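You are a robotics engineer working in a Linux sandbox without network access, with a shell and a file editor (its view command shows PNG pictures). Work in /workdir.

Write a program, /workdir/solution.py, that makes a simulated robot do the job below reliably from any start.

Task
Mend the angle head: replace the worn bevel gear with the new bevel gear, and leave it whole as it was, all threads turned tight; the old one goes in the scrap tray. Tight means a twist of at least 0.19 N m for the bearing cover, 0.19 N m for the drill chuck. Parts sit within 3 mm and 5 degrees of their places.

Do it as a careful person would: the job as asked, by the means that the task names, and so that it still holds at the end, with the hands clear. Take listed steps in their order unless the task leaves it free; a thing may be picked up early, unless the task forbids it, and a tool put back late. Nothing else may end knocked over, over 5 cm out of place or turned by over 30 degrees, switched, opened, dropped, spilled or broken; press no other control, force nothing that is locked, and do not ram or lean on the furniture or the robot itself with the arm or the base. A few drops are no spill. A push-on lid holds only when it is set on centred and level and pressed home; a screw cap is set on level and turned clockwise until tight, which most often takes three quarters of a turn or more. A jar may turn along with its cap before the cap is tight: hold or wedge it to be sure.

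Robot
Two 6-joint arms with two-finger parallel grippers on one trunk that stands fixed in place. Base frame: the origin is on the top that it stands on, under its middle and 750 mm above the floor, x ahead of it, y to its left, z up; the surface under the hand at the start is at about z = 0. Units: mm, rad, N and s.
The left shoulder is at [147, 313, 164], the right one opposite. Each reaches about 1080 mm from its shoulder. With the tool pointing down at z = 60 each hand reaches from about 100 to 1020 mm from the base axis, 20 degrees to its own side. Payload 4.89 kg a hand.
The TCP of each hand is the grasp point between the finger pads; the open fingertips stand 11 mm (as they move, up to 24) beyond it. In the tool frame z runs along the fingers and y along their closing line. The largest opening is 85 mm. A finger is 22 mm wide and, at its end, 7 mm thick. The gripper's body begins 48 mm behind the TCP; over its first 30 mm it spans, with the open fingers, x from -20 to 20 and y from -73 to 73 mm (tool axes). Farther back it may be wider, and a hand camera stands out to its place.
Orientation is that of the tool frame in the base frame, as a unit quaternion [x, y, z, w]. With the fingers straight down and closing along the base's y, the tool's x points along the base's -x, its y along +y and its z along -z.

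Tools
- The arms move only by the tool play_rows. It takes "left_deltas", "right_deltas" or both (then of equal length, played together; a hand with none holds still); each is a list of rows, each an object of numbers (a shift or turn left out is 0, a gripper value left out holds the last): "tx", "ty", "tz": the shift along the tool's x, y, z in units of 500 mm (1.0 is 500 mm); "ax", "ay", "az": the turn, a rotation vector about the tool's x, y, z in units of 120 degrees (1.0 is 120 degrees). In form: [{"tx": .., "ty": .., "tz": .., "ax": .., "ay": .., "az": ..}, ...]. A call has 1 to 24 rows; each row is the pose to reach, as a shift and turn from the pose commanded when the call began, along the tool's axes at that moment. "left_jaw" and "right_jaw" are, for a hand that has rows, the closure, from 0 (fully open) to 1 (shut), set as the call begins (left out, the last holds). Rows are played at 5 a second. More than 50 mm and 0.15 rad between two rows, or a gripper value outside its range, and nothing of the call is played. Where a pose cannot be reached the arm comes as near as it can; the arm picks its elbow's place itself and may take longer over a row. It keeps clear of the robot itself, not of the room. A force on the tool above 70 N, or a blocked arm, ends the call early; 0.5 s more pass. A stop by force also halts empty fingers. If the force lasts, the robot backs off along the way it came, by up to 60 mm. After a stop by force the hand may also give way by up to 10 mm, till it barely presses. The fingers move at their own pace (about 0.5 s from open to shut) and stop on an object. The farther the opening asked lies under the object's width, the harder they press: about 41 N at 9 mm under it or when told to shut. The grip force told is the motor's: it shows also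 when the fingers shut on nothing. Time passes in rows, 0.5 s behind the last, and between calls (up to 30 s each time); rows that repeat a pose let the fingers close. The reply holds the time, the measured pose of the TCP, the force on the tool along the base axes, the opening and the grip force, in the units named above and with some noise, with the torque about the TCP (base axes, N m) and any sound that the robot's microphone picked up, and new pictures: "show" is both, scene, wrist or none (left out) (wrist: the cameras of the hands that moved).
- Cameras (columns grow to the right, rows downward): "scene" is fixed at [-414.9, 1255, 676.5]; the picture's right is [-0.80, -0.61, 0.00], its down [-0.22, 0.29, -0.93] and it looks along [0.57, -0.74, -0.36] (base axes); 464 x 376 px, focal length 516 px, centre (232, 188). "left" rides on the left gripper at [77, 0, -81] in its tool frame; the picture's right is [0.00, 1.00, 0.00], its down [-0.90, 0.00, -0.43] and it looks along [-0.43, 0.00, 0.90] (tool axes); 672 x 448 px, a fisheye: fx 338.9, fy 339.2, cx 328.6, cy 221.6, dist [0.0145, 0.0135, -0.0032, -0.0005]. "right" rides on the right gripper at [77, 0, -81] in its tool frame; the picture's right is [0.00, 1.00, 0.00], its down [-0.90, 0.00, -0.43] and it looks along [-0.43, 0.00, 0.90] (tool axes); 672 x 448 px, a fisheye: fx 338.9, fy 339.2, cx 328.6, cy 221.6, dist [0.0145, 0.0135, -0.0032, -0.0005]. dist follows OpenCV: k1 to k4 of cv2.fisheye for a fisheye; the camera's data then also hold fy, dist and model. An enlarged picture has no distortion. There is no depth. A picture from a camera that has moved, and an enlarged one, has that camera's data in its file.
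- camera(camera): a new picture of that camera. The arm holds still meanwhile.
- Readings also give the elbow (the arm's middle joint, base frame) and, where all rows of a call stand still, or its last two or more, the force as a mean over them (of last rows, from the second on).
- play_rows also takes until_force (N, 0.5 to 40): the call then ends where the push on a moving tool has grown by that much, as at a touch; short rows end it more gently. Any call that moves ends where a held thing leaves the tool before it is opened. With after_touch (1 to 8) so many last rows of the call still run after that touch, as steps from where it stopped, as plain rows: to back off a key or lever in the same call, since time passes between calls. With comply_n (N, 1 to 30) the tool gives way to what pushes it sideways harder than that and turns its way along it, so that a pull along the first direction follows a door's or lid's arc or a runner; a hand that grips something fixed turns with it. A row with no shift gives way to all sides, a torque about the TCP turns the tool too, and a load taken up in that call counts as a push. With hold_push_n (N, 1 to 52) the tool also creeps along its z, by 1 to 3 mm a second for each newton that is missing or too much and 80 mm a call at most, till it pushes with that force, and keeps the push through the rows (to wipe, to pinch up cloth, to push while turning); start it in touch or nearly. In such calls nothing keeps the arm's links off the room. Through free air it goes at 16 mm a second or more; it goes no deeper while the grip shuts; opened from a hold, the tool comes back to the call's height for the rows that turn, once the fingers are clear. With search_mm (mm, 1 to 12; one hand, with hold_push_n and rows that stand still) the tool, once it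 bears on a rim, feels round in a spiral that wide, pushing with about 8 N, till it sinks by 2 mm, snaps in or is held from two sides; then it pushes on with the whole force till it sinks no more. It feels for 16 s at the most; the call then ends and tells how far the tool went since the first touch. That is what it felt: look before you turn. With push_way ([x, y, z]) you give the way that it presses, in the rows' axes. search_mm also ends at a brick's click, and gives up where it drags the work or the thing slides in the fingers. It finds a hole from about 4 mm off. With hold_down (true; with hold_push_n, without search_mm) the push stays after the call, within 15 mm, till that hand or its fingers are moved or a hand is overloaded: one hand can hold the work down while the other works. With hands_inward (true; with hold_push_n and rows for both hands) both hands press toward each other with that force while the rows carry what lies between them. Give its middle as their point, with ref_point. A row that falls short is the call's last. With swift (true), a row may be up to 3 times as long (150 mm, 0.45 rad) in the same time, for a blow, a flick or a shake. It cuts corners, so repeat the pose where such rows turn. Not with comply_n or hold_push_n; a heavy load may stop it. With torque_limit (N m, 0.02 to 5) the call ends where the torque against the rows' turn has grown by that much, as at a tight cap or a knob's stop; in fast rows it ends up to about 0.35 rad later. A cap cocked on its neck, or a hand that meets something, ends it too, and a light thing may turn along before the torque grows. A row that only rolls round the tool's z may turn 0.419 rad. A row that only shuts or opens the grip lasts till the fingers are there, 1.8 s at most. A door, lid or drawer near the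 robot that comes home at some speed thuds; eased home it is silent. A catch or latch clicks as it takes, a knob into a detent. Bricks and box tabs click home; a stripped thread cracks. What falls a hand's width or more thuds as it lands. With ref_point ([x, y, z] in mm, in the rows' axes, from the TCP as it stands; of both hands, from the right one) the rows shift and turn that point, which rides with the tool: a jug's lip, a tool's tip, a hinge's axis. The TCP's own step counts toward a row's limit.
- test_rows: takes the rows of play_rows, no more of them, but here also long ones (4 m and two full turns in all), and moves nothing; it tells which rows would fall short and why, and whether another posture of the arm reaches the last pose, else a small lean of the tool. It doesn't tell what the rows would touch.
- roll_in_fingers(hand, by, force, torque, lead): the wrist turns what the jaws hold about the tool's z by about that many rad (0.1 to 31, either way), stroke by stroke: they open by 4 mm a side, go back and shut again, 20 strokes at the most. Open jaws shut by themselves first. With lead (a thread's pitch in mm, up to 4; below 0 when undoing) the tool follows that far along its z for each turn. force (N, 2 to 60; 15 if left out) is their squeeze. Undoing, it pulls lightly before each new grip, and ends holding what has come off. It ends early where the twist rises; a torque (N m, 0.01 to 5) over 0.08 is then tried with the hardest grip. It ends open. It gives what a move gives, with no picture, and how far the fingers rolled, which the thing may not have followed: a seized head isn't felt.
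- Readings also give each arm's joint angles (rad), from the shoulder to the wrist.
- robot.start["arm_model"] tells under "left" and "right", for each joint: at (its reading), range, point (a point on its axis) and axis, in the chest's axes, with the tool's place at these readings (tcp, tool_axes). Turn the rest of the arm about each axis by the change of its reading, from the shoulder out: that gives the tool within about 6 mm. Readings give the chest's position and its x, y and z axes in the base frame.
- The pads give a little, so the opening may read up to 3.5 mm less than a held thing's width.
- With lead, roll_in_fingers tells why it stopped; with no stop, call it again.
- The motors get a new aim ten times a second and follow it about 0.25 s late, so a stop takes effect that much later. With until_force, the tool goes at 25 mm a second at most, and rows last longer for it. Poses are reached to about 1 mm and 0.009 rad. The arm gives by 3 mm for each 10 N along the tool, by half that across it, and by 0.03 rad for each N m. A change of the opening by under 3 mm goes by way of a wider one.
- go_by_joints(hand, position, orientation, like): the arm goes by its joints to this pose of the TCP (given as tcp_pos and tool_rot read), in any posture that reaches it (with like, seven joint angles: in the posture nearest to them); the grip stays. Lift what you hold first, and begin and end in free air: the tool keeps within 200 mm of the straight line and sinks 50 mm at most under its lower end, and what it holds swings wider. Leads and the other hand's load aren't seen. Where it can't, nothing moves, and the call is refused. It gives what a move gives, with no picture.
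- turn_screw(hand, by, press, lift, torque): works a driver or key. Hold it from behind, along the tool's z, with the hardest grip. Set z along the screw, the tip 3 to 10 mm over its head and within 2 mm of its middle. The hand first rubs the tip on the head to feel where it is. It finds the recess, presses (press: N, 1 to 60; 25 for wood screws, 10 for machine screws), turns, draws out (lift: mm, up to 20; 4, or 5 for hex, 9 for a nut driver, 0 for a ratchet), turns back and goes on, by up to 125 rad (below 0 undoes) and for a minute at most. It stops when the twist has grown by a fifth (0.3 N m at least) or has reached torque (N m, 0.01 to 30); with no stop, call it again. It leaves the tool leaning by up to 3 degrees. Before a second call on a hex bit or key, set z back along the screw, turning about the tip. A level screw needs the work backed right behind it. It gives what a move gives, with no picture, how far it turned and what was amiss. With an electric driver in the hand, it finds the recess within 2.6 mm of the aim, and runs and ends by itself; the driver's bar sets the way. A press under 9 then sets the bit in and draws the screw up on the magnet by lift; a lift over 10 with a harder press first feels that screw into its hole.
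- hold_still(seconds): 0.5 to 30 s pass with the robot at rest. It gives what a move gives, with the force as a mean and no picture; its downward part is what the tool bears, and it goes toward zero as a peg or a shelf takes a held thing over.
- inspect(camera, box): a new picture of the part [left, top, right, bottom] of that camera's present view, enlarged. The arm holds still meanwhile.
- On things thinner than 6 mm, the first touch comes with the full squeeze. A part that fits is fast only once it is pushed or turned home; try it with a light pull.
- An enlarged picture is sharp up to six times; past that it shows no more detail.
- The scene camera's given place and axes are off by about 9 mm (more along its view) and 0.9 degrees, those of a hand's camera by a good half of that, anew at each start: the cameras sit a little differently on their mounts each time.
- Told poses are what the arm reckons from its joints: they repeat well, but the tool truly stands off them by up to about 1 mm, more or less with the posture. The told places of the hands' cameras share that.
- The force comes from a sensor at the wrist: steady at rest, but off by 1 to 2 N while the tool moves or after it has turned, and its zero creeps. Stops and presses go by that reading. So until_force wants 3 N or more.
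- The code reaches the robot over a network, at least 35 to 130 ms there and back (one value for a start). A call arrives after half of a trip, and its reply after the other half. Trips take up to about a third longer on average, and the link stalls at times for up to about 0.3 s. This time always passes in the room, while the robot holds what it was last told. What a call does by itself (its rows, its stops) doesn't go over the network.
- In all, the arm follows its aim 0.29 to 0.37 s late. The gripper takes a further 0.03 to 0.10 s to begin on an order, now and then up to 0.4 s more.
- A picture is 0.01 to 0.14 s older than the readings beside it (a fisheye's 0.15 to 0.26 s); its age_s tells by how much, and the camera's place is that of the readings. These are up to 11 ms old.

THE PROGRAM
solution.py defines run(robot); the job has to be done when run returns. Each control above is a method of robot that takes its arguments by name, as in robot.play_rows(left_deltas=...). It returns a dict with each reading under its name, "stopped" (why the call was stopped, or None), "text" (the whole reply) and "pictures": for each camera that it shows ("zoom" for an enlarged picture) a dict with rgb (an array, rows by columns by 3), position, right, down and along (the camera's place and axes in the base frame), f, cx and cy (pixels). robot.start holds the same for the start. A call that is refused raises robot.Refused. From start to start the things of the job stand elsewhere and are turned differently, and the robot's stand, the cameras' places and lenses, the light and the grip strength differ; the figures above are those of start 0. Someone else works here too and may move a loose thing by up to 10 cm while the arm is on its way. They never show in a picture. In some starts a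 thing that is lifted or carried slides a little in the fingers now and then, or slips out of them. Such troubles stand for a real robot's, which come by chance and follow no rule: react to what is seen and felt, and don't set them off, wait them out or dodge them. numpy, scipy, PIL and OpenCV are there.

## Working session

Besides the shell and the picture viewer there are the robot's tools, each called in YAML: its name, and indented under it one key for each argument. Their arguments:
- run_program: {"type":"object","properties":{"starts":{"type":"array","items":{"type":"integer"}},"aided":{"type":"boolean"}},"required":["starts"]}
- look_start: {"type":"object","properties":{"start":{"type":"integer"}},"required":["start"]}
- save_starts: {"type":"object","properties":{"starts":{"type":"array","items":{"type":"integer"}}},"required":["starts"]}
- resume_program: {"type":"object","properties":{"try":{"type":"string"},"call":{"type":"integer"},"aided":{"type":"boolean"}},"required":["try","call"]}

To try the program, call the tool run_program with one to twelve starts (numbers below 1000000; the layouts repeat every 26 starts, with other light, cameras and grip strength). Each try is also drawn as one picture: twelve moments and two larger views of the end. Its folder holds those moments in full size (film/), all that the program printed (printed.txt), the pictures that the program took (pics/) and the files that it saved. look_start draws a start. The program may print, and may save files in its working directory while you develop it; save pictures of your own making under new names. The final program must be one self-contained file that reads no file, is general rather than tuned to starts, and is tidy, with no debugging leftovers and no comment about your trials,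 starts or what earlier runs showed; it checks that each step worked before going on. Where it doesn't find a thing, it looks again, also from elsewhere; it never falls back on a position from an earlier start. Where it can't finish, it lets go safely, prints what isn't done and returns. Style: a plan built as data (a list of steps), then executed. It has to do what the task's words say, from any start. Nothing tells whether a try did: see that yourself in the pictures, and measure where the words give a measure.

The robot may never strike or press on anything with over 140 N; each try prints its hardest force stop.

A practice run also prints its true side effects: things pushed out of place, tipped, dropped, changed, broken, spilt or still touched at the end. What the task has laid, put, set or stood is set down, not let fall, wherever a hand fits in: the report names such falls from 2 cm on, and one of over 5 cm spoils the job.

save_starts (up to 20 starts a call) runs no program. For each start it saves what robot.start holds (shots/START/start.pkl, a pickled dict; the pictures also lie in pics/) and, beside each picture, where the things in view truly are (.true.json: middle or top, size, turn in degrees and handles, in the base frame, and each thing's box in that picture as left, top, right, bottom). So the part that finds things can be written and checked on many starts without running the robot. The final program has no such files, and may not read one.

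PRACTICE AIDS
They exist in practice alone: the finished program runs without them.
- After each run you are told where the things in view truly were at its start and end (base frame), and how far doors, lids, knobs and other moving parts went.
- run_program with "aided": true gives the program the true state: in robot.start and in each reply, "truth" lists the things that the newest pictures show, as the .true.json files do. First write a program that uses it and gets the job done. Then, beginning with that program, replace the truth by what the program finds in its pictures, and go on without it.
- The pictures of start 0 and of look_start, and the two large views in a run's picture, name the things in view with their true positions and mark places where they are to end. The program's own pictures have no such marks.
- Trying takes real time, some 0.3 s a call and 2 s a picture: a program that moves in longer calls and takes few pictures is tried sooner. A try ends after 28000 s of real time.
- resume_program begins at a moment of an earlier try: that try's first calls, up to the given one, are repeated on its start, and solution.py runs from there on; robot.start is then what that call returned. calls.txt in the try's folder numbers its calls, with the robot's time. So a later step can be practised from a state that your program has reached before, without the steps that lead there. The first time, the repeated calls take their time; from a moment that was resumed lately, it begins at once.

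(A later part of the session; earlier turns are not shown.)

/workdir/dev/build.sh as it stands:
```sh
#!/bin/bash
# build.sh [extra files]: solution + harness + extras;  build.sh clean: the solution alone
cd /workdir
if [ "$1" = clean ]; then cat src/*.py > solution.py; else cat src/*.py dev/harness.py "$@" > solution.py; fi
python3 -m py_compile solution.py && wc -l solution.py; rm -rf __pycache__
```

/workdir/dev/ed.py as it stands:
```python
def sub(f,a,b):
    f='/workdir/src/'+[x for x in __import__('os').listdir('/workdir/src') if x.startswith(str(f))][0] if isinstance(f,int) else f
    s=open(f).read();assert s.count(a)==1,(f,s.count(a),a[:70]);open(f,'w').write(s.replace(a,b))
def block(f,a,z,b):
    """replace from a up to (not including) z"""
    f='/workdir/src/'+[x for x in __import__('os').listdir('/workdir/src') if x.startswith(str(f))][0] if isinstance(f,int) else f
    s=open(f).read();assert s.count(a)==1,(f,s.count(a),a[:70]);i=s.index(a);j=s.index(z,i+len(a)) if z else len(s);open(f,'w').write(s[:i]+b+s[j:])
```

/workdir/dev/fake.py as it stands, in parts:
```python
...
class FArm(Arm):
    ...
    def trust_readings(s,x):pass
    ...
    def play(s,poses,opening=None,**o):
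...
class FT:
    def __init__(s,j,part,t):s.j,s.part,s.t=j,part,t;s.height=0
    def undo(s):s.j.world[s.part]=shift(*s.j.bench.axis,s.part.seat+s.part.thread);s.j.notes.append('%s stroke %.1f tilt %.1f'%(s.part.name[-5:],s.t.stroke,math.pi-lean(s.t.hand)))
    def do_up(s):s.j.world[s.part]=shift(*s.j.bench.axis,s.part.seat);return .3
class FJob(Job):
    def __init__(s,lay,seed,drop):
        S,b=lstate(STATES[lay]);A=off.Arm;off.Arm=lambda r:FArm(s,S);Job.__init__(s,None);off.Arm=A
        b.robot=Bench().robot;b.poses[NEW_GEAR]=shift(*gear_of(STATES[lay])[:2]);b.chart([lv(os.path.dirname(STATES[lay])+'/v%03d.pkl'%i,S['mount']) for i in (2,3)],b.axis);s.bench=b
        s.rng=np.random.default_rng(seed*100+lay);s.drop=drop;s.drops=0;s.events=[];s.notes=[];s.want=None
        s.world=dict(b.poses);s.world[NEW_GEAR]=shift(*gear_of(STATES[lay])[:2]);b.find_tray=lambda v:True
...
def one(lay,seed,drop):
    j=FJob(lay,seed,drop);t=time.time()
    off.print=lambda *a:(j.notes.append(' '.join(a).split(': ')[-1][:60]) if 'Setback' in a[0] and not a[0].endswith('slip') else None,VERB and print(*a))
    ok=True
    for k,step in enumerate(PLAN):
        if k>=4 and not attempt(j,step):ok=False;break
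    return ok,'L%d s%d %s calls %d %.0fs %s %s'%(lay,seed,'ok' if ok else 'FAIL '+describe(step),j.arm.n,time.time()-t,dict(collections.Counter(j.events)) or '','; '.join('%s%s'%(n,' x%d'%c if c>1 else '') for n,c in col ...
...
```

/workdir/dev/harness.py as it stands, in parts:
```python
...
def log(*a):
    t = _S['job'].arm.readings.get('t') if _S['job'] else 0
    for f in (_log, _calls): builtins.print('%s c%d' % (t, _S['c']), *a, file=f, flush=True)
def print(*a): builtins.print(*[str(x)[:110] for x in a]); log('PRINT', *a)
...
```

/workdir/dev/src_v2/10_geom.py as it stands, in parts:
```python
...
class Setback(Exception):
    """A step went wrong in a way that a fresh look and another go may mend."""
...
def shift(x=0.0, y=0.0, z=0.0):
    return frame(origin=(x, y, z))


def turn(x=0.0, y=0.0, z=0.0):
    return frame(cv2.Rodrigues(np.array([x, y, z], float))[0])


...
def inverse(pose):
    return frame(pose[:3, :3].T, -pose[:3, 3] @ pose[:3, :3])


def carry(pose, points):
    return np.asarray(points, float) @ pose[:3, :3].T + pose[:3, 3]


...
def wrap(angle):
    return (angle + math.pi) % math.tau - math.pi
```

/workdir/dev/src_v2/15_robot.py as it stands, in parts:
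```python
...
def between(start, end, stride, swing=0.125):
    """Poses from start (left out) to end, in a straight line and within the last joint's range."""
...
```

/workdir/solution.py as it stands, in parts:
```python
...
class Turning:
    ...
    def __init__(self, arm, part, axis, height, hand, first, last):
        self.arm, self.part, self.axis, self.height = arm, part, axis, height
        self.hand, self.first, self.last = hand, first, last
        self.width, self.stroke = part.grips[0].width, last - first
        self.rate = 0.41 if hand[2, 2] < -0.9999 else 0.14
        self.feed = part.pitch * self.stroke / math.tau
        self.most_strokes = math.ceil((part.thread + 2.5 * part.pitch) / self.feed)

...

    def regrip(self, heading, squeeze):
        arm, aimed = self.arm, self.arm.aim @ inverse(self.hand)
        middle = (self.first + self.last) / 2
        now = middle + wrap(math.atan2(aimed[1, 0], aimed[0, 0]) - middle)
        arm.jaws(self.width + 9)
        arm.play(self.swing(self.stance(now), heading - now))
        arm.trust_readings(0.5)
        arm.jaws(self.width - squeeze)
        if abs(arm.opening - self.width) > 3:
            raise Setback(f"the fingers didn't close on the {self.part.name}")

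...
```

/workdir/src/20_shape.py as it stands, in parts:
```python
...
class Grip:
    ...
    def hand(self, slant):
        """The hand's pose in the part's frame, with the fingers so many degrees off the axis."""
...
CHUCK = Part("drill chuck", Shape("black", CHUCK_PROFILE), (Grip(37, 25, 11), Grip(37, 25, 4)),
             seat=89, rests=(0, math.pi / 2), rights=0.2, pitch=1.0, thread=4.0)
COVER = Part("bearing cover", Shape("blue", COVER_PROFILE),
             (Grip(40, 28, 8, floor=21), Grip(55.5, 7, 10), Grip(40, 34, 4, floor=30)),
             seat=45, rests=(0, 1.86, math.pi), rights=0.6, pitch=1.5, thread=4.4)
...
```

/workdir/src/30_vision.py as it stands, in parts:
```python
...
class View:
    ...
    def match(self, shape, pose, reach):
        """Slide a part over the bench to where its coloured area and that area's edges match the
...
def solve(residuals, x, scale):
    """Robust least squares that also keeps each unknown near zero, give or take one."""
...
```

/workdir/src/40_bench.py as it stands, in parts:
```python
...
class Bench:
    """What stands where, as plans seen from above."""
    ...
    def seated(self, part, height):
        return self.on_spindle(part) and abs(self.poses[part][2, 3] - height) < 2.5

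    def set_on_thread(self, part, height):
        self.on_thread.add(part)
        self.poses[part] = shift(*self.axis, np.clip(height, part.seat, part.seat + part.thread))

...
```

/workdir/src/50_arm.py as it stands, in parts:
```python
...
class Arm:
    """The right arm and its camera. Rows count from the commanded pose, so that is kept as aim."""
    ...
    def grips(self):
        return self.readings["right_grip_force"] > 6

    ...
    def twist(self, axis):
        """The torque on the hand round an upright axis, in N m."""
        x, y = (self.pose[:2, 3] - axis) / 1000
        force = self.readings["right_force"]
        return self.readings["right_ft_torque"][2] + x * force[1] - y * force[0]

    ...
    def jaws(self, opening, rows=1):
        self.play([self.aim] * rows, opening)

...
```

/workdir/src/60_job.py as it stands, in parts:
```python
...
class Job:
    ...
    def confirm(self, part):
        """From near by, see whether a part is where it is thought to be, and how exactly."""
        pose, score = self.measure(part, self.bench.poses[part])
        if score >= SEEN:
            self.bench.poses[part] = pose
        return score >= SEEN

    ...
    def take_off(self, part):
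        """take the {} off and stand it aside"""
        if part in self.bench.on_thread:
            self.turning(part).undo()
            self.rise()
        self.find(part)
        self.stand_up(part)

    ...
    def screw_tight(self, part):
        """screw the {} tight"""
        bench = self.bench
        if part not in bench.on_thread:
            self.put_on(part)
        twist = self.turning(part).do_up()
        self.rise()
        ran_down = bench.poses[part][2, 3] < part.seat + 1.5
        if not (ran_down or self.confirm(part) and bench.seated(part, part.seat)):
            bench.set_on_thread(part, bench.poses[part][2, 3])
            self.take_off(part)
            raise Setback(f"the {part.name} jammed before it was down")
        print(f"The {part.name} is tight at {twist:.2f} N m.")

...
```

```bash
cd /workdir && awk '$1>504 && $1<545' runs/021_start323/moves.txt | cut -c1-200; echo; f=runs/025_start343/moves.txt; n=$(grep -n 'STEP screw the bearing' $f | cut -d: -f1); sed -n "$n,+45p" $f | cut -c1-200
```

```text
504.4 c347 3 [222.1 460.4 133.5] hd-1.57 tl0.10 F [-0.2, 0.3, -0.4] T [-0.04, -0.02, -0.01] w 58.0 0.0 
504.4 c348 measure v68 bearing cover  fit 0.93 [222.2 459.8  70.8] ln0 hd0 TRUE [222.0, 460.0, 70.0] ln0 0.1s
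504.4 c348 STEP screw the bearing cover tight
507.0 c350 8 [221.8 459.7 132.1] hd-0.65 tl0.04 F [-1.1, 2.7, -1.2] T [-0.36, -0.17, 0.01] w 56.0 0.0 
509.6 c353 9 [222.8 459.1  92.8] hd-0.65 tl0.01 F [-0.2, 0.0, 0.1] T [-0.01, -0.04, 0.01] w 56.0 0.0 
510.7 c354 1 [222.1 460.   93. ] hd-0.65 tl0.01 F [-0.6, 0.0, 0.2] T [0.0, -0.1, 0.0] w 49.2 0.1 
512.4 c355 5 [222.4 459.6  93. ] hd0.95 tl0.00 F [0.5, -1.4, 0.0] T [0.19, 0.06, 0.0] w 49.2 0.0 
513.7 c356 1 [222.1 459.8  93.4] hd0.95 tl0.00 F [0.3, -1.1, 0.4] T [0.13, 0.06, 0.01] w 40.5 25.2 
516.0 c357 8 [222.  459.8  92.6] hd-2.25 tl0.00 F [2.9, -4.3, 3.6] T [0.63, 0.42, 0.02] w 40.5 25.5 
517.1 c358 1 [222.1 459.9  91.5] hd-2.25 tl0.00 F [3.6, -4.4, 1.1] T [0.58, 0.53, -0.03] w 49.5 0.1 
519.6 c359 9 [222.2 459.8  92.3] hd0.96 tl0.00 F [0.2, 0.2, -0.2] T [-0.03, 0.04, -0.01] w 49.5 0.0 
520.7 c360 1 [222.1 459.8  92.4] hd0.95 tl0.00 F [-0.1, -0.1, 0.4] T [-0.01, -0.01, 0.0] w 40.0 22.2 
523.0 c361 8 [222.4 459.8  91.8] hd-2.25 tl0.00 F [3.1, -4.6, 3.9] T [0.65, 0.44, 0.01] w 40.0 22.2 
524.1 c362 1 [222.3 460.1  90.8] hd-2.25 tl0.00 F [3.1, -4.7, 1.0] T [0.64, 0.46, -0.03] w 49.2 0.1 
526.5 c363 9 [222.4 459.8  91.8] hd0.95 tl0.00 F [0.3, 0.0, -0.3] T [0.0, 0.03, -0.01] w 49.2 0.2 
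527.6 c364 1 [222.3 459.9  91.8] hd0.95 tl0.00 F [0.1, -0.2, -0.1] T [0.05, 0.05, -0.01] w 39.5 21.9 
530.0 c365 8 [222.  459.8  91.4] hd-2.25 tl0.00 F [3.1, -4.8, 3.6] T [0.59, 0.45, 0.01] w 39.5 22.2 
531.0 c366 1 [222.2 459.5  90.1] hd-2.25 tl0.00 F [2.8, -4.9, 1.5] T [0.66, 0.42, -0.01] w 49.2 0.0 
533.5 c367 9 [222.1 459.4  90.8] hd0.95 tl0.01 F [0.4, 0.3, 0.3] T [-0.05, 0.04, 0.0] w 49.2 0.1 
534.7 c368 1 [221.8 459.6  90.9] hd0.95 tl0.00 F [0.2, -0.2, 0.0] T [-0.04, 0.07, -0.02] w 40.0 21.2 
537.0 c369 8 [222.5 460.3  90.3] hd-2.25 tl0.00 F [3.3, -4.8, 3.1] T [0.65, 0.43, 0.02] w 40.0 21.1 
538.1 c370 1 [222.7 460.2  89.1] hd-2.25 tl0.00 F [2.7, -4.8, 1.3] T [0.65, 0.41, -0.02] w 49.2 0.1 
540.5 c371 9 [222.6 459.9  91. ] hd0.96 tl0.01 F [-0.2, 0.0, -0.3] T [0.0, -0.03, 0.01] w 49.2 0.1 
541.8 c372 1 [222.5 459.9  90.7] hd0.95 tl0.00 F [0.1, 0.1, 0.2] T [0.04, 0.02, 0.0] w 40.0 22.2 
544.0 c373 8 [222.1 459.7  89.8] hd-2.25 tl0.00 F [2.7, -4.0, 4.1] T [0.51, 0.48, 0.01] w 40.0 21.8 

560.1 c369 STEP screw the bearing cover tight
562.3 c371 6 [221.9 359.6 132.1] hd-1.19 tl0.00 F [0.2, -0.4, 0.6] T [0.05, -0.01, 0.02] w 56.0 0.0 
564.8 c374 9 [222.  359.7  92.5] hd-1.19 tl0.00 F [0.5, 0.0, 0.5] T [0.0, 0.09, 0.0] w 56.0 0.1 
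565.9 c375 1 [222.  359.7  92.4] hd-1.19 tl0.00 F [0.4, -0.1, 0.2] T [0.0, 0.07, 0.0] w 49.3 0.1 
567.7 c376 6 [221.8 359.6  92. ] hd0.53 tl0.00 F [0.5, -0.3, 0.3] T [0.04, 0.07, 0.03] w 49.3 0.0 
568.8 c377 1 [221.8 359.5  92.3] hd0.53 tl0.00 F [1.0, -0.4, 0.6] T [0.05, 0.11, 0.04] w 39.9 18.0 
571.2 c378 9 [222.2 359.8  91.3] hd-2.92 tl0.00 F [-1.8, 1.6, 1.2] T [-0.26, -0.2, -0.1] w 39.9 18.0 
    axis [222.1 359.7]
572.3 c379 1 [222.5 359.7  90.1] hd-2.92 tl0.00 F [-2.3, 2.2, -1.6] T [-0.31, -0.21, -0.14] w 49.3 0.0 
575.0 c380 10 [222.3 359.5  91.3] hd0.54 tl0.00 F [-0.3, 0.0, -0.2] T [0.02, -0.04, 0.01] w 49.3 0.1 
576.0 c381 1 [222.3 359.5  91.5] hd0.54 tl0.00 F [0.3, 0.0, -0.1] T [0.03, 0.04, 0.0] w 40.2 18.3 
578.5 c382 9 [221.8 359.8  90.7] hd-2.92 tl0.00 F [-2.7, 1.6, 1.2] T [-0.24, -0.19, -0.11] w 40.2 18.6 
    axis [222.1 359.7]
579.5 c383 1 [221.7 359.7  89.5] hd-2.92 tl0.00 F [-2.0, 1.6, -1.2] T [-0.22, -0.16, -0.15] w 49.7 0.0 
582.1 c384 10 [222.1 359.8  90.6] hd0.53 tl0.00 F [-0.3, -0.2, 0.3] T [0.03, -0.06, -0.02] w 49.7 0.0 
583.2 c385 1 [222.1 359.7  90.6] hd0.53 tl0.00 F [-0.1, -0.1, 0.2] T [0.01, -0.03, -0.02] w 40.2 18.4 
585.7 c386 9 [222.  359.7  89.8] hd-2.92 tl0.00 F [-1.8, 2.5, 0.8] T [-0.38, -0.11, -0.09] w 40.2 18.8 
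    axis [222.1 359.6]
586.7 c387 1 [222.1 359.7  88.6] hd-2.92 tl0.00 F [-1.9, 2.4, -1.2] T [-0.31, -0.13, -0.14] w 48.6 0.1 
589.4 c388 10 [222.1 359.7  90.6] hd0.53 tl0.00 F [-0.2, 0.0, 0.0] T [0.01, -0.05, -0.01] w 48.6 0.1 
590.4 c389 1 [222.1 359.6  90.7] hd0.53 tl0.00 F [0.4, 0.0, 0.3] T [0.02, 0.02, -0.01] w 39.9 18.2 
592.9 c390 9 [222.2 359.6  89.6] hd-2.92 tl0.00 F [-1.5, 2.7, 1.2] T [-0.36, -0.13, -0.08] w 39.9 17.7 
    axis [222.1 359.6]
593.9 c391 1 [222.1 359.4  88. ] hd-2.92 tl0.00 F [-1.9, 2.7, -1.7] T [-0.39, -0.13, -0.12] w 49.7 0.0 
596.7 c392 10 [222.3 359.6  89. ] hd0.53 tl0.00 F [-0.2, 0.5, -0.1] T [-0.06, -0.02, 0.01] w 49.7 0.1 
597.8 c393 1 [222.2 359.7  89.4] hd0.53 tl0.00 F [0.1, 0.3, 0.0] T [0.01, 0.01, 0.01] w 39.5 18.0 
600.2 c394 9 [222.3 359.7  88.5] hd-2.92 tl0.00 F [-1.7, 2.0, 1.6] T [-0.34, -0.14, -0.09] w 39.5 18.1 
    axis [222.1 359.6]
601.3 c395 1 [222.2 359.8  87.4] hd-2.92 tl0.01 F [-1.7, 2.1, -1.2] T [-0.29, -0.13, -0.12] w 49.3 0.1 
603.9 c396 10 [221.9 359.8  88.2] hd0.53 tl0.00 F [0.1, 0.5, 0.3] T [-0.06, 0.02, 0.0] w 49.3 0.0 
605.0 c397 1 [221.9 359.8  88.4] hd0.53 tl0.00 F [0.3, 0.3, 0.2] T [-0.03, 0.03, -0.02] w 39.9 18.7 
606.6 c398 9 [222.3 359.7  87.5] hd-0.95 tl0.01 F [-0.5, 0.3, 0.1] T [-0.01, -0.11, -0.06] w 39.9 21.6 stopped in row 6 (right hand): the torque grew by the amount asked; the commanded pose is 
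607.7 c399 1 [222.1 359.8  87.5] hd-0.92 tl0.01 F [-0.1, 0.2, -0.2] T [-0.04, 0.0, 0.01] w 49.7 0.0 
608.7 c400 2 [222.2 359.9  88.7] hd-0.94 tl0.00 F [-0.4, -0.2, 0.1] T [0.02, -0.04, -0.01] w 49.7 0.1 
609.8 c401 1 [222.2 359.9  89. ] hd-0.94 tl0.00 F [-0.7, -0.1, 0.3] T [0.01, -0.11, -0.01] w 39.9 37.9 
611.0 c402 3 [222.2 359.9  89. ] hd-0.94 tl0.00 F [-0.6, 0.0, 0.1] T [0.0, -0.07, -0.01] w 39.9 37.6 
612.3 c403 22 [222.2 359.9  89. ] hd-0.97 tl0.00 F [0.4, 0.1, 0.1] T [0.02, 0.04, -0.14] w 39.9 37.4 stopped in row 3 (right hand): the torque grew by the amount asked; the commanded pose is 
613.5 c404 3 [222.2 359.9  89. ] hd-0.97 tl0.00 F [0.6, 0.1, 0.0] T [0.03, 0.07, -0.15] w 39.9 38.0 
614.6 c405 1 [222.2 359.9  88.9] hd-0.96 tl0.00 F [0.3, 0.3, -0.2] T [-0.01, 0.05, 0.02] w 49.3 0.1 
616.2 c406 5 [222.  360.   88.2] hd0.54 tl0.00 F [0.6, 0.1, 0.3] T [0.0, 0.1, 0.02] w 49.3 0.1 
617.3 c407 1 [222.2 359.7  88.3] hd0.54 tl0.00 F [0.5, -0.3, -0.2] T [0.01, 0.03, 0.03] w 40.2 18.0 
618.4 c408 9 [221.7 359.7  88.4] hd0.21 tl0.00 F [-0.8, -0.3, 0.4] T [-0.09, -0.05, -0.26] w 39.5 17.5 stopped in row 3 (right hand): the torque grew by the amount asked; the commanded pose is 
619.4 c409 1 [221.7 359.7  88.3] hd0.22 tl0.00 F [0.0, 0.0, 0.0] T [-0.01, 0.0, -0.02] w 49.3 0.1 
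620.9 c410 4 [222.3 360.   88.5] hd-0.96 tl0.00 F [0.0, 0.5, -0.4] T [-0.07, 0.01, -0.01] w 49.3 0.0 
621.9 c411 1 [222.2 359.9  88.5] hd-0.96 tl0.00 F [-0.6, -0.1, -0.1] T [-0.05, 0.02, -0.01] w 39.5 37.7 
623.2 c412 3 [222.2 359.9  88.5] hd-0.96 tl0.00 F [-0.7, -0.4, 0.0] T [0.0, 0.03, -0.02] w 39.5 37.8 
```

```bash
cd /workdir && awk '$1>545 && $1<660' runs/021_start323/moves.txt | cut -c1-150; grep -n -A22 'def do_up' runs/021_start323/solution.py
```

```text
545.1 c374 1 [222.2 459.7  88.7] hd-2.24 tl0.00 F [2.6, -4.6, 1.7] T [0.61, 0.4, -0.02] w 49.2 0.0 
547.6 c375 9 [222.5 460.2  89.5] hd0.96 tl0.00 F [-0.6, 0.4, 0.1] T [-0.07, -0.1, -0.01] w 49.2 0.0 
548.6 c376 1 [222.4 460.1  89.4] hd0.96 tl0.00 F [-0.1, 0.1, 0.4] T [-0.01, -0.05, -0.01] w 40.5 22.8 
551.0 c377 8 [222.2 459.7  87.9] hd-1.98 tl0.00 F [3.1, -2.0, 0.8] T [0.49, 0.41, -0.36] w 39.5 21.3 stopped in row 8 (right hand): the torque grew by
552.0 c378 1 [222.2 459.7  87.9] hd-1.96 tl0.00 F [2.5, -3.2, 1.1] T [0.43, 0.36, -0.01] w 49.2 0.1 
553.7 c379 5 [222.3 459.5  89.7] hd-0.41 tl0.01 F [-0.3, 1.3, 0.2] T [-0.17, -0.05, 0.0] w 49.2 0.0 
554.8 c380 1 [222.4 459.7  90.1] hd-0.41 tl0.00 F [0.1, 2.4, 0.5] T [-0.12, -0.07, 0.0] w 39.5 39.0 
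556.0 c381 3 [222.4 459.7  90.1] hd-0.41 tl0.00 F [0.0, 2.0, 0.8] T [-0.09, -0.08, 0.0] w 39.5 38.9 
557.0 c382 22 [222.4 459.7  90.1] hd-0.42 tl0.00 F [-0.3, 0.6, -0.1] T [-0.04, -0.03, -0.33] w 39.5 38.5 stopped in row 3 (right hand): the torque gre
558.3 c383 3 [222.4 459.7  90.1] hd-0.42 tl0.00 F [0.1, 0.3, 0.2] T [-0.04, 0.03, -0.2] w 39.5 38.9 
559.4 c384 1 [222.4 459.7  90. ] hd-0.41 tl0.00 F [-0.1, 0.3, 0.1] T [-0.05, 0.0, 0.0] w 48.8 0.0 
561.0 c385 5 [222.5 459.7  89.2] hd0.96 tl0.00 F [0.6, -0.6, 0.2] T [0.08, 0.1, 0.01] w 48.8 0.1 
562.1 c386 1 [222.3 459.9  89.4] hd0.96 tl0.00 F [0.3, -1.0, 1.0] T [0.12, 0.09, 0.0] w 40.5 25.4 
562.9 c387 8 [222.2 459.9  89.4] hd0.93 tl0.00 F [-0.4, 1.1, 0.1] T [-0.09, -0.05, -0.24] w 39.5 20.6 stopped in row 2 (right hand): the torque grew b
564.4 c388 1 [222.3 459.8  89.3] hd0.94 tl0.00 F [0.1, 0.3, -0.4] T [-0.03, 0.0, 0.01] w 49.2 0.1 
566.0 c389 5 [222.1 459.9  88.8] hd-0.41 tl0.00 F [-0.5, 1.2, -0.4] T [-0.15, -0.08, 0.02] w 49.2 0.0 
567.1 c390 1 [222.1 459.9  89. ] hd-0.41 tl0.00 F [-0.3, 0.7, 0.1] T [-0.12, -0.06, 0.01] w 40.5 38.6 
568.3 c391 3 [222.1 459.9  89. ] hd-0.41 tl0.00 F [-0.5, 0.9, 0.1] T [-0.14, -0.1, 0.0] w 40.5 38.8 
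570.9 c392 22 [222.1 459.9  89. ] hd-0.48 tl0.00 F [-0.1, -0.2, 0.5] T [0.04, -0.01, -0.03] w 40.5 38.7 stopped in row 5 (right hand): the torque grew
572.2 c393 3 [222.1 459.9  89. ] hd-0.48 tl0.00 F [0.0, -0.2, 0.7] T [0.03, 0.01, -0.05] w 40.5 38.7 
573.6 c394 1 [222.1 459.9  88.9] hd-0.48 tl0.00 F [0.0, 0.0, 0.1] T [-0.01, 0.01, 0.0] w 49.2 0.1 
575.3 c395 5 [222.4 459.7  90. ] hd0.96 tl0.00 F [0.6, -0.8, 0.1] T [0.11, 0.08, 0.0] w 49.2 0.0 
576.4 c396 1 [222.3 459.8  90.1] hd0.96 tl0.00 F [0.3, -0.9, 2.6] T [0.1, 0.11, -0.01] w 40.0 22.8 
577.3 c397 8 [222.3 460.1  89.3] hd0.78 tl0.00 F [0.1, 1.7, 0.1] T [-0.09, -0.1, -0.15] w 40.5 23.5 stopped in row 2 (right hand): the torque grew by 
578.4 c398 1 [222.6 459.8  90.1] hd0.80 tl0.00 F [-0.2, 0.9, -0.5] T [-0.12, -0.03, 0.01] w 49.5 0.0 
579.9 c399 4 [221.7 459.5  89.8] hd-0.41 tl0.00 F [-0.5, 1.2, -0.2] T [-0.15, -0.08, 0.0] w 49.5 0.1 
580.9 c400 1 [222.  459.8  90.5] hd-0.41 tl0.00 F [-2.3, -1.4, 0.7] T [-0.17, -0.11, 0.02] w 40.5 39.0 
582.2 c401 3 [222.  459.8  90.5] hd-0.41 tl0.00 F [-2.3, -1.5, 0.4] T [-0.15, -0.12, 0.01] w 40.5 38.9 
586.7 c402 22 [222.1 459.8  90.5] hd-0.59 tl0.00 F [0.1, 0.1, 0.5] T [-0.02, 0.02, -0.01] w 40.5 38.4 stopped in row 10 (right hand): the torque grew 
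588.0 c403 3 [222.1 459.8  90.5] hd-0.59 tl0.00 F [0.2, -0.3, 0.1] T [0.03, 0.04, -0.04] w 40.5 38.5 
589.0 c404 1 [222.1 459.8  90.5] hd-0.59 tl0.00 F [0.2, -0.4, 0.0] T [0.04, 0.05, 0.0] w 49.2 0.1 
590.8 c405 5 [222.  460.1  89.6] hd0.96 tl0.00 F [0.9, -0.6, 0.2] T [0.07, 0.13, 0.01] w 49.2 0.0 
591.9 c406 1 [222.4 459.9  89.8] hd0.96 tl0.00 F [1.4, -1.7, 0.5] T [0.17, 0.14, -0.02] w 40.0 22.6 
592.8 c407 8 [222.4 459.9  89.4] hd0.79 tl0.00 F [0.1, 1.0, 0.2] T [0.0, -0.08, -0.11] w 40.0 22.0 stopped in row 2 (right hand): the torque grew by t
593.9 c408 1 [222.4 459.9  89.4] hd0.81 tl0.00 F [-0.3, 0.2, 0.6] T [-0.03, -0.04, 0.01] w 49.5 0.0 
595.3 c409 4 [222.3 459.7  89.7] hd-0.41 tl0.00 F [-0.5, 1.1, 0.4] T [-0.13, -0.08, -0.01] w 49.5 0.1 
596.6 c410 1 [222.4 459.8  89.9] hd-0.41 tl0.00 F [-0.5, 0.8, 0.4] T [-0.06, -0.11, -0.02] w 40.0 38.9 
597.9 c411 3 [222.4 459.8  89.9] hd-0.41 tl0.00 F [-0.6, 0.8, 0.3] T [-0.06, -0.14, -0.02] w 40.0 38.6 
603.8 c412 22 [222.3 459.9  89.9] hd-0.69 tl0.00 F [0.0, 0.2, 0.4] T [0.0, 0.04, -0.14] w 40.0 38.2 stopped in row 15 (right hand): the torque grew by
605.0 c413 3 [222.3 459.9  89.9] hd-0.69 tl0.00 F [0.1, 0.1, 0.5] T [0.01, 0.05, -0.2] w 40.0 39.1 
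606.1 c414 1 [222.3 459.9  89.8] hd-0.68 tl0.00 F [0.4, -0.6, 0.3] T [0.07, 0.06, -0.01] w 48.8 0.1 
607.9 c415 6 [222.4 459.7  89.5] hd0.96 tl0.00 F [0.4, -0.6, 0.5] T [0.08, 0.07, -0.01] w 48.8 0.1 
609.2 c416 1 [222.3 459.7  89.5] hd0.96 tl0.00 F [0.7, -1.1, 0.4] T [0.16, 0.09, -0.01] w 40.5 26.2 
610.0 c417 8 [221.9 459.5  89.5] hd0.94 tl0.00 F [-0.6, -0.6, 1.0] T [-0.06, -0.02, -0.25] w 39.5 20.7 stopped in row 2 (right hand): the torque grew 
611.1 c418 1 [221.9 459.5  89.5] hd0.95 tl0.00 F [-0.1, 0.4, 0.5] T [-0.06, -0.02, 0.0] w 49.2 0.1 
612.8 c419 5 [222.6 460.   89.5] hd-0.41 tl0.00 F [-0.9, 0.9, 0.0] T [-0.13, -0.15, 0.01] w 49.2 0.0 
613.8 c420 1 [222.4 459.6  89.6] hd-0.41 tl0.00 F [-1.5, -0.9, 0.3] T [-0.21, -0.09, 0.01] w 40.5 38.6 
615.1 c421 3 [222.4 459.6  89.6] hd-0.41 tl0.00 F [-1.8, -1.1, 0.5] T [-0.16, -0.11, 0.01] w 40.5 39.3 
617.7 c422 22 [222.4 459.6  89.6] hd-0.49 tl0.00 F [0.1, -0.3, 0.4] T [0.06, 0.05, -0.24] w 40.5 38.7 stopped in row 5 (right hand): the torque grew b
619.0 c423 3 [222.4 459.6  89.6] hd-0.49 tl0.00 F [-0.1, -0.4, -0.1] T [0.05, 0.01, -0.23] w 40.5 38.9 
620.0 c424 1 [222.4 459.6  89.6] hd-0.49 tl0.00 F [0.1, 0.2, 0.0] T [-0.02, 0.02, 0.0] w 49.2 0.1 
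621.7 c425 5 [222.3 459.6  89.6] hd0.96 tl0.00 F [0.8, -1.0, 0.5] T [0.13, 0.11, 0.0] w 49.2 0.0 
622.8 c426 1 [222.2 459.7  89.7] hd0.96 tl0.00 F [0.7, -1.0, 0.4] T [0.15, 0.13, -0.02] w 40.5 22.9 
623.8 c427 8 [222.1 459.5  89.5] hd0.76 tl0.00 F [-0.5, -0.3, 0.1] T [-0.07, 0.03, -0.16] w 40.5 22.9 stopped in row 3 (right hand): the torque grew b
624.8 c428 1 [222.2 459.6  89.7] hd0.77 tl0.00 F [-0.2, 0.7, 0.2] T [-0.12, -0.04, 0.0] w 49.5 0.0 
626.3 c429 4 [222.2 459.5  89.5] hd-0.41 tl0.00 F [-0.2, 0.9, -0.1] T [-0.12, -0.03, -0.01] w 49.5 0.0 
627.3 c430 1 [222.2 459.7  89.7] hd-0.41 tl0.00 F [0.0, 1.6, 0.0] T [-0.11, -0.05, -0.01] w 40.5 38.5 
628.6 c431 3 [222.2 459.6  89.7] hd-0.41 tl0.00 F [-0.2, 1.5, 0.3] T [-0.11, -0.06, 0.0] w 40.5 38.9 
633.5 c432 22 [222.2 459.6  89.7] hd-0.59 tl0.00 F [0.1, -0.3, 0.2] T [0.04, 0.02, -0.04] w 40.5 38.9 stopped in row 10 (right hand): the torque grew 
634.8 c433 3 [222.2 459.6  89.7] hd-0.59 tl0.00 F [0.1, -0.1, 0.4] T [0.01, 0.03, -0.06] w 40.5 38.8 
634.8 c433 PRINT Setback in 'screw the bearing cover tight': the bearing cover doesn't get tight
635.8 c434 1 [222.2 459.6  89.7] hd-0.59 tl0.00 F [0.0, -0.4, -0.2] T [0.05, 0.01, -0.01] w 49.2 0.0 
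637.1 c435 3 [222.4 459.5 131.9] hd-0.59 tl0.04 F [-0.5, 0.3, -0.5] T [-0.03, -0.07, -0.01] w 49.2 0.2 
638.7 c437 1 [222.2 459.4 132.4] hd-0.64 tl0.06 F [-0.2, -0.1, 0.0] T [0.01, -0.02, -0.01] w 56.5 0.1 
641.3 c440 9 [222.6 460.2  93.3] hd-0.64 tl0.00 F [0.5, 0.1, -0.3] T [0.0, 0.07, 0.01] w 56.5 0.1 
642.4 c441 1 [222.5 460.2  93. ] hd-0.64 tl0.00 F [0.4, -0.2, -0.1] T [0.03, 0.07, 0.02] w 49.2 0.1 
644.1 c442 5 [222.5 460.2  92.8] hd0.96 tl0.00 F [0.7, -1.0, -0.2] T [0.13, 0.09, 0.01] w 49.2 0.1 
645.4 c443 1 [222.5 460.2  93. ] hd0.95 tl0.00 F [0.3, -0.8, 0.4] T [0.1, 0.04, 0.0] w 40.0 23.0 
646.3 c444 8 [222.4 459.9  92.9] hd0.77 tl0.01 F [-1.2, -0.8, -0.2] T [-0.08, 0.0, -0.12] w 40.0 22.7 stopped in row 2 (right hand): the torque grew b
647.4 c445 1 [222.4 459.9  92.9] hd0.79 tl0.01 F [-0.3, 0.2, -0.2] T [-0.02, -0.03, -0.01] w 49.5 0.1 
648.9 c446 4 [222.5 460.1  93.1] hd-0.41 tl0.00 F [-0.3, 0.6, -0.7] T [-0.08, -0.06, 0.0] w 49.5 0.1 
649.9 c447 1 [222.2 459.8  93.4] hd-0.41 tl0.00 F [-1.2, -0.8, -0.1] T [-0.14, -0.06, 0.0] w 40.0 38.7 
651.2 c448 3 [222.3 459.8  93.4] hd-0.41 tl0.00 F [-1.4, -0.7, -0.4] T [-0.19, -0.06, -0.02] w 40.0 39.0 
656.6 c449 22 [222.2 459.8  93.3] hd-0.62 tl0.01 F [0.0, -0.4, -0.3] T [0.04, 0.03, -0.3] w 40.0 38.8 stopped in row 13 (right hand): the torque grew 
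657.9 c450 3 [222.3 459.8  93.3] hd-0.62 tl0.01 F [0.1, -0.8, 0.3] T [0.1, 0.04, -0.29] w 40.0 39.0 
658.9 c451 1 [222.3 459.8  93.3] hd-0.61 tl0.00 F [0.4, -0.1, 0.2] T [-0.01, 0.06, 0.01] w 56.0 0.0 
658.9 c451 tight 0.27 [222.2 459.8] h 50.0 TRUE [222.0, 460.0, 66.0] ln0
1054:    def do_up(self):
1055-        """Run the part down with a light grip, then tighten it with a firm one. Gives the twist."""
1056-        arm, part = self.arm, self.part
1057-        for _ in range(self.most_strokes):
1058-            self.regrip(self.last, squeeze=4.5)
1059-            before = self.held()
1060-            if not arm.play(self.swing(arm.aim, -self.stroke, -self.feed - 1)[1:], torque_limit=0.2):
1061-                self.centre(before, self.held())
1062-                self.height = max(self.height - self.feed, part.seat)
1063-                continue
1064-            self.regrip((self.first + self.last) / 2 + 0.22, squeeze=12)
1065-            arm.play([arm.aim] * 3)
1066-            slack = arm.twist(self.axis)
1067-            if arm.play(self.swing(arm.aim, -0.44, rate=0.02)[1:], torque_limit=self.TWIST):
1068-                arm.play([arm.aim] * 3)
1069-                twist = abs(arm.twist(self.axis) - slack)
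1070-                if twist >= self.LEAST_TWIST:
1071-                    arm.jaws(self.width + 16)
1072-                    return twist
1073-        raise Setback(f"the {part.name} doesn't get tight")
1074-
1075-
1076-# ---------------------------------------------------------------------------- the job
```

```bash
cd /workdir && python3 - <<'E'
import glob,re,numpy as np,collections
for f in sorted(glob.glob('runs/01[4-9]*/moves.txt')+glob.glob('runs/02*/moves.txt')):
    L=open(f).read().split('\n'); out=[]
    tz=lambda l: float(re.search(r'T \[.*?,.*?,(.*?)\]',l)[1])
    for i,l in enumerate(L):
        if 'STEP screw' in l: out.append('|'+l.split()[-2])
        if re.match(r'\S+ c\d+ 2[23] .*torque grew',l):
            out.append('%.2f(r%s,%s)'%(abs(tz(L[i+1])-tz(L[i-1])),re.search(r'in row (\d+)',l)[1],re.search(r' w \S+ (\d+)',l)[1]))
    if out: print(f[5:18],*out)
E
```

```text
014_start21/m |cover 0.04(r3,44) 0.29(r7,43) |chuck 0.18(r7,44) 0.33(r3,44)
017_start15/m |cover 0.22(r3,40) 0.29(r6,41) |chuck 0.33(r3,41)
017_start260/ |cover 0.15(r12,42) 0.37(r3,41) |chuck 0.35(r3,42)
017_start261/ |cover 0.34(r3,43) |chuck 0.34(r3,43)
017_start262/ |cover 0.03(r13,33) 0.31(r3,33) |chuck 0.29(r3,33)
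017_start264/ |cover 0.24(r3,30) 0.32(r11,30) |chuck 0.14(r14,30) 0.06(r7,30) 0.23(r10,30) 0.30(r11,30)
017_start266/ |cover 0.31(r3,42) |chuck 0.23(r12,42) 0.09(r11,41) 0.24(r9,42) 0.04(r9,41) 0.27(r10,41)
017_start268/ |cover 0.32(r3,39) |chuck 0.39(r11,39)
017_start271/ |cover 0.24(r3,34) 0.31(r3,35) |chuck 0.27(r3,35)
017_start272/ |cover 0.32(r3,39) |chuck 0.29(r3,39)
017_start282/ |cover 0.32(r3,34) |chuck 0.23(r10,34) 0.36(r3,35)
017_start283/ |cover 0.30(r3,37) |chuck 0.38(r16,37)
019_start1/mo |cover 0.02(r3,43) 0.17(r3,43) 0.27(r3,42) |chuck 0.32(r17,43)
019_start12/m |cover 0.30(r3,34) |chuck 0.33(r3,34)
019_start271/ |cover 0.34(r15,35) |chuck 0.35(r3,34)
019_start274/ |cover 0.05(r9,40) 0.14(r4,40) 0.35(r8,41) |chuck 0.31(r9,40)
019_start277/ |cover 0.30(r14,37) |chuck 0.33(r3,37)
019_start289/ |cover 0.21(r3,36) 0.28(r3,35) |chuck 0.32(r3,35)
019_start291/ |cover 0.34(r3,37) |chuck 0.39(r3,38)
019_start293/ |cover 0.08(r3,35) 0.33(r3,35) |chuck 0.37(r15,36)
019_start295/ |cover 0.34(r3,39) |chuck 0.32(r16,40)
019_start299/ |cover 0.00(r3,34) 0.33(r5,33) |chuck 0.23(r11,34) 0.28(r3,33)
019_start302/ |cover 0.28(r7,36) |chuck 0.31(r3,37)
019_start305/ |cover 0.19(r6,38) 0.27(r3,38) |chuck 0.11(r12,38) 0.22(r4,39) 0.30(r9,38)
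021_start322/ |cover 0.01(r13,44) 0.28(r3,45) |chuck 0.32(r14,44)
021_start323/ |cover 0.20(r3,38) 0.05(r5,38) 0.05(r10,38) 0.18(r15,38) 0.24(r5,38) 0.06(r10,38) 0.27(r13,38) |chuck 0.01(r8,38) 0.33(r9,38)
021_start324/ |cover 0.31(r3,39) |chuck 0.20(r11,39) 0.33(r9,39)
021_start325/ |cover 0.32(r3,34) |chuck 0.34(r3,34)
021_start328/ |cover 0.33(r3,34) |chuck 0.27(r14,33)
021_start331/ |cover 0.30(r3,42) |chuck 0.27(r11,43)
021_start333/ |cover 0.10(r10,32) 0.37(r3,33) |chuck 0.12(r13,33) 0.29(r4,33)
025_start335/ |cover 0.24(r3,31) 0.33(r4,30) |chuck 0.36(r3,30)
025_start336/ |cover 0.32(r3,35) |chuck 0.27(r4,35)
025_start337/ |cover 0.35(r3,45) |chuck 0.25(r12,44)
025_start338/ |cover 0.09(r4,33) 0.23(r7,33) 0.17(r9,33) 0.30(r9,34) |chuck 0.25(r14,34) 0.31(r8,34)
025_start340/ |cover 0.32(r18,39) |chuck 0.20(r3,39) 0.29(r3,40)
025_start341/ |cover 0.31(r3,37) |chuck 0.26(r15,38)
025_start343/ |cover 0.14(r3,37) 0.31(r3,37) |chuck 0.01(r9,37) 0.32(r14,37)
025_start344/ |cover 0.29(r8,32) |chuck 0.13(r8,32) 0.35(r3,32)
025_start345/ |cover 0.06(r7,30) 0.35(r3,31) |chuck 0.24(r11,30) 0.36(r8,30)
```

```bash
cd /workdir && python3 - <<'E'
import sys; sys.path.insert(0,'dev')
from ed import *
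sub(55,'''        self.hand, self.first, self.last = hand, first, last
        self.width, self.stroke = part.grips[0].width, last - first
        self.rate = 0.41 if hand[2, 2] < -0.9999 else 0.14
        self.feed = part.pitch * self.stroke / math.tau
''','''        self.hand, self.width = hand, part.grips[0].width
        self.first, self.middle, self.last, self.span = first, (first + last) / 2, last, last - first
        self.rate = 0.41 if hand[2, 2] < -0.9999 else 0.14
        self.feed = part.pitch * self.span / math.tau
''')
block(55,'''    def regrip(self''',None,'''    def heading(self, hand):
        pose = hand @ inverse(self.hand)
        return self.middle + wrap(math.atan2(pose[1, 0], pose[0, 0]) - self.middle)

    def regrip(self, heading, squeeze):
        arm, now = self.arm, self.heading(self.arm.aim)
        arm.jaws(self.width + 9)
        arm.play(self.swing(self.stance(now), heading - now))
        arm.trust_readings(0.5)
        arm.jaws(self.width - squeeze)
        if abs(arm.opening - self.width) > 3:
            raise Setback(f"the fingers didn't close on the {self.part.name}")

    def stroke(self, poses, **options):
        """Turn the part and enter where that leaves it. Tells whether a limit ended the stroke."""
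        arm, bench, part, before = self.arm, self.bench, self.part, self.arm.pose
        stopped = arm.play(poses, **options)
        angle = self.heading(arm.pose) - self.heading(before)
        if not stopped and abs(angle) > 0.5:
            motion = arm.pose @ inverse(before)      # the part pulls the hand round its true axis
            centre = np.linalg.solve(np.eye(2) - motion[:2, :2], self.held()[:2, 3]
                                     - motion[:2, :2] @ (before @ inverse(self.hand))[:2, 3])
            bench.axis = bench.axis + 0.4 * np.clip(centre - bench.axis, -2, 2)
        bench.set_on_thread(part, bench.poses[part][2, 3] + part.pitch * angle / math.tau)
        return stopped
''')
E
cat > src/55_turn.py <<'E'
class Turning:
    """Turns a threaded part stroke by stroke: grip, swing round the spindle, open, swing back."""

    TWIST, LEAST_TWIST = 0.3, 0.25       # N m to tighten with, and to accept; the task asks for 0.19

    def __init__(self, arm, bench, part, hand, first, last):
        self.arm, self.bench, self.part = arm, bench, part
        self.hand, self.width = hand, part.grips[0].width
        self.first, self.middle, self.last, self.span = first, (first + last) / 2, last, last - first
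        self.rate = 0.41 if hand[2, 2] < -0.9999 else 0.14
        self.feed = part.pitch * self.span / math.tau
        self.most_strokes = math.ceil((part.thread + 2.5 * part.pitch) / self.feed)

    def stance(self, heading):
        return self.bench.poses[self.part] @ turn(z=heading) @ self.hand

    def held(self):
        """The pose that the part would have if it were fixed in the hand."""
        return self.arm.pose @ inverse(self.hand)

    def heading(self, pose):
        return self.middle + wrap(math.atan2(pose[1, 0], pose[0, 0]) - self.middle)

    def swing(self, start, angle, rise=0.0, rate=None):
        shares = np.linspace(0, 1, 1 + math.ceil(abs(angle) / (rate or self.rate)))
        return [start @ inverse(self.hand) @ shift(z=s * rise) @ turn(z=s * angle) @ self.hand
                for s in shares]

    def regrip(self, heading, squeeze):
        arm, now = self.arm, self.heading(self.arm.aim @ inverse(self.hand))
        arm.jaws(self.width + 9)
        arm.play(self.swing(self.stance(now), heading - now))
        arm.trust_readings(0.5)
        arm.jaws(self.width - squeeze)
        if abs(arm.opening - self.width) > 3:
            raise Setback(f"the fingers didn't close on the {self.part.name}")

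    def stroke(self, poses, **options):
        """Turn the part, which pulls the hand round its true axis, and enter where that leaves it.
        Tells whether a limit given in the options ended the stroke."""
        bench, part, before = self.bench, self.part, self.held()
        stopped, after = self.arm.play(poses, **options), self.held()
        angle = self.heading(after) - self.heading(before)
        if not stopped and abs(angle) > 0.5:
            spin = (after @ inverse(before))[:2, :2]
            centre = np.linalg.solve(np.eye(2) - spin, after[:2, 3] - spin @ before[:2, 3])
            bench.axis = bench.axis + 0.4 * np.clip(centre - bench.axis, -2, 2)
        bench.set_on_thread(part, bench.poses[part][2, 3] + part.pitch * angle / math.tau)
        return stopped

    def undo(self):
        """Unscrew till the part follows a light pull, and leave it resting on the spindle."""
        arm, bench, part, pull = self.arm, self.bench, self.part, 3.5
        for count in range(self.most_strokes):
            self.regrip(self.first, squeeze=8 if count else 12)
            height = self.held()[2, 3]
            if count == 0:
                self.stroke(self.swing(arm.aim, 0.1, rate=0.025))
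            poses = self.swing(arm.aim, self.span - 0.1 * (count == 0), self.feed)
            self.stroke(poses[1:] + [shift(z=pull) @ poses[-1]] * 3)
            if self.held()[2, 3] - height > self.feed + 0.65 * pull:
                bench.poses[part] = shift(*bench.axis, part.seat + part.thread)
                bench.on_thread.remove(part)
                arm.move(shift(z=-pull) @ arm.aim)
                arm.jaws(self.width + 16)
                return
        raise Setback(f"the {part.name} doesn't come off its thread")

    def do_up(self):
        """Run the part down with a light grip, then tighten it with a firm one. Gives the twist."""
        arm = self.arm
        for _ in range(self.most_strokes):
            self.regrip(self.last, squeeze=4.5)
            if not self.stroke(self.swing(arm.aim, -self.span, -self.feed - 1)[1:], torque_limit=0.2):
                continue
            self.regrip(self.middle + 0.22, squeeze=12)
            slack = arm.twist(self.bench.axis)
            if self.stroke(self.swing(arm.aim, -0.44, rate=0.02)[1:], torque_limit=self.TWIST):
                twist = abs(arm.twist(self.bench.axis) - slack)
                if twist >= self.LEAST_TWIST:
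                    arm.jaws(self.width + 16)
                    return twist
        raise Setback(f"the {self.part.name} doesn't get tight")


E
python3 - <<'E'
import sys; sys.path.insert(0,'dev')
from ed import *
sub(50,'''        """The torque on the hand round an upright axis, in N m."""
''','''        """Hold still and read the torque on the hand round an upright axis, in N m."""
        self.play([self.aim] * 3)
''')
block(60,'''        ran_down = bench''','''            self.take_off(part)
''','''        by_turns = bench.poses[part][2, 3]
        by_sight = bench.poses[part][2, 3] if self.confirm(part) else by_turns
        bench.set_on_thread(part, (by_turns + by_sight) / 2)
        if not bench.seated(part, part.seat):
''')
sub('dev/fake.py',"""s.j.world[s.part]=shift(*s.j.bench.axis,s.part.seat+s.part.thread);s.j.notes.append('%s stroke %.1f tilt %.1f'%(s.part.name[-5:],s.t.stroke,""","""s.j.bench.poses[s.part]=s.j.world[s.part]=shift(*s.j.bench.axis,s.part.seat+s.part.thread);s.j.bench.on_thread.remove(s.part);s.j.notes.append('%s stroke %.1f tilt %.1f'%(s.part.name[-5:],s.t.span,""")
sub('dev/fake.py',"def do_up(s):s.j.world[s.part]=","def do_up(s):s.j.bench.poses[s.part]=s.j.world[s.part]=")
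sub('dev/fake.py',"b.robot=Bench().robot;","b.robot=Bench().robot;b.on_thread={CHUCK,COVER};")
E
cat > dev/x_drop2.py <<'E'

# drops in the phases other than the carry: lift, rise, lining up, lowering
def print(*a): log('PRINT', *a); ('one' in a[0][:9]) and builtins.print(' '.join(a)[:70])
_D = {'rng': None, 'phase': None}
_att2 = attempt
def attempt(job, step):
    if _D['rng'] is None: _D['rng'] = np.random.default_rng(int(job.arm.lens['rgb'].sum()))
    on = step[0].__name__ == 'put_on'
    _D['phase'] = _D['rng'].choice(['lift', 'rise', 'lower', None], p=[.2, .1, .6, .1] if on else [.6, .15, .15, .1])
    return _att2(job, step)
_move = Arm.move
def move(self, *goals, stride=40, **o):
    h = _S['job'] and _S['job'].hold
    if h and len(goals) == 1:
        dz = goals[0][2, 3] - self.aim[2, 3]
        phase = ('lift' if dz > 0 else 'lower') if 'until_force' in o else 'rise' if dz > 3 else ''
        if phase == _D['phase']:
            _D['phase'] = None
            path = between(self.aim, goals[0], stride); k = _D['rng'].integers(len(path) - (phase == 'lower' and len(path) > 3) * 2)
            if _move(self, path[k], stride=stride, **o): return True
            at = carry(self.pose @ h.pose, (0, 0, 0))
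            try: self.play((list(path[k + 1:]) * (dz > 0) + [path[k] if dz < 0 else path[-1]] * 3)[:2], h.width + 8)
            finally: log('DROP', phase, h.part.name, 'from', at, 'axis', _S['job'].bench.axis)
            raise Setback('dropped by the test')
    return _move(self, *goals, stride=stride, **o)
Arm.move = move
E
sed -i 's/list(path\[k + 1:\]) \* (dz > 0)/list(path[k + 1:]) * int(dz > 0)/' dev/x_drop2.py
dev/build.sh dev/x_drop2.py; python3 dev/fake.py 0 "[0]" "[0,14]"
```

```text
1825 solution.py
L0 s0 ok calls 124 4s  chuck stroke 3.0 tilt 0.0; cover stroke 3.0 tilt 0.0
L14 s0 ok calls 118 4s  chuck stroke 1.1 tilt 0.3; cover stroke 1.2 tilt 0.3
2 of 2
```

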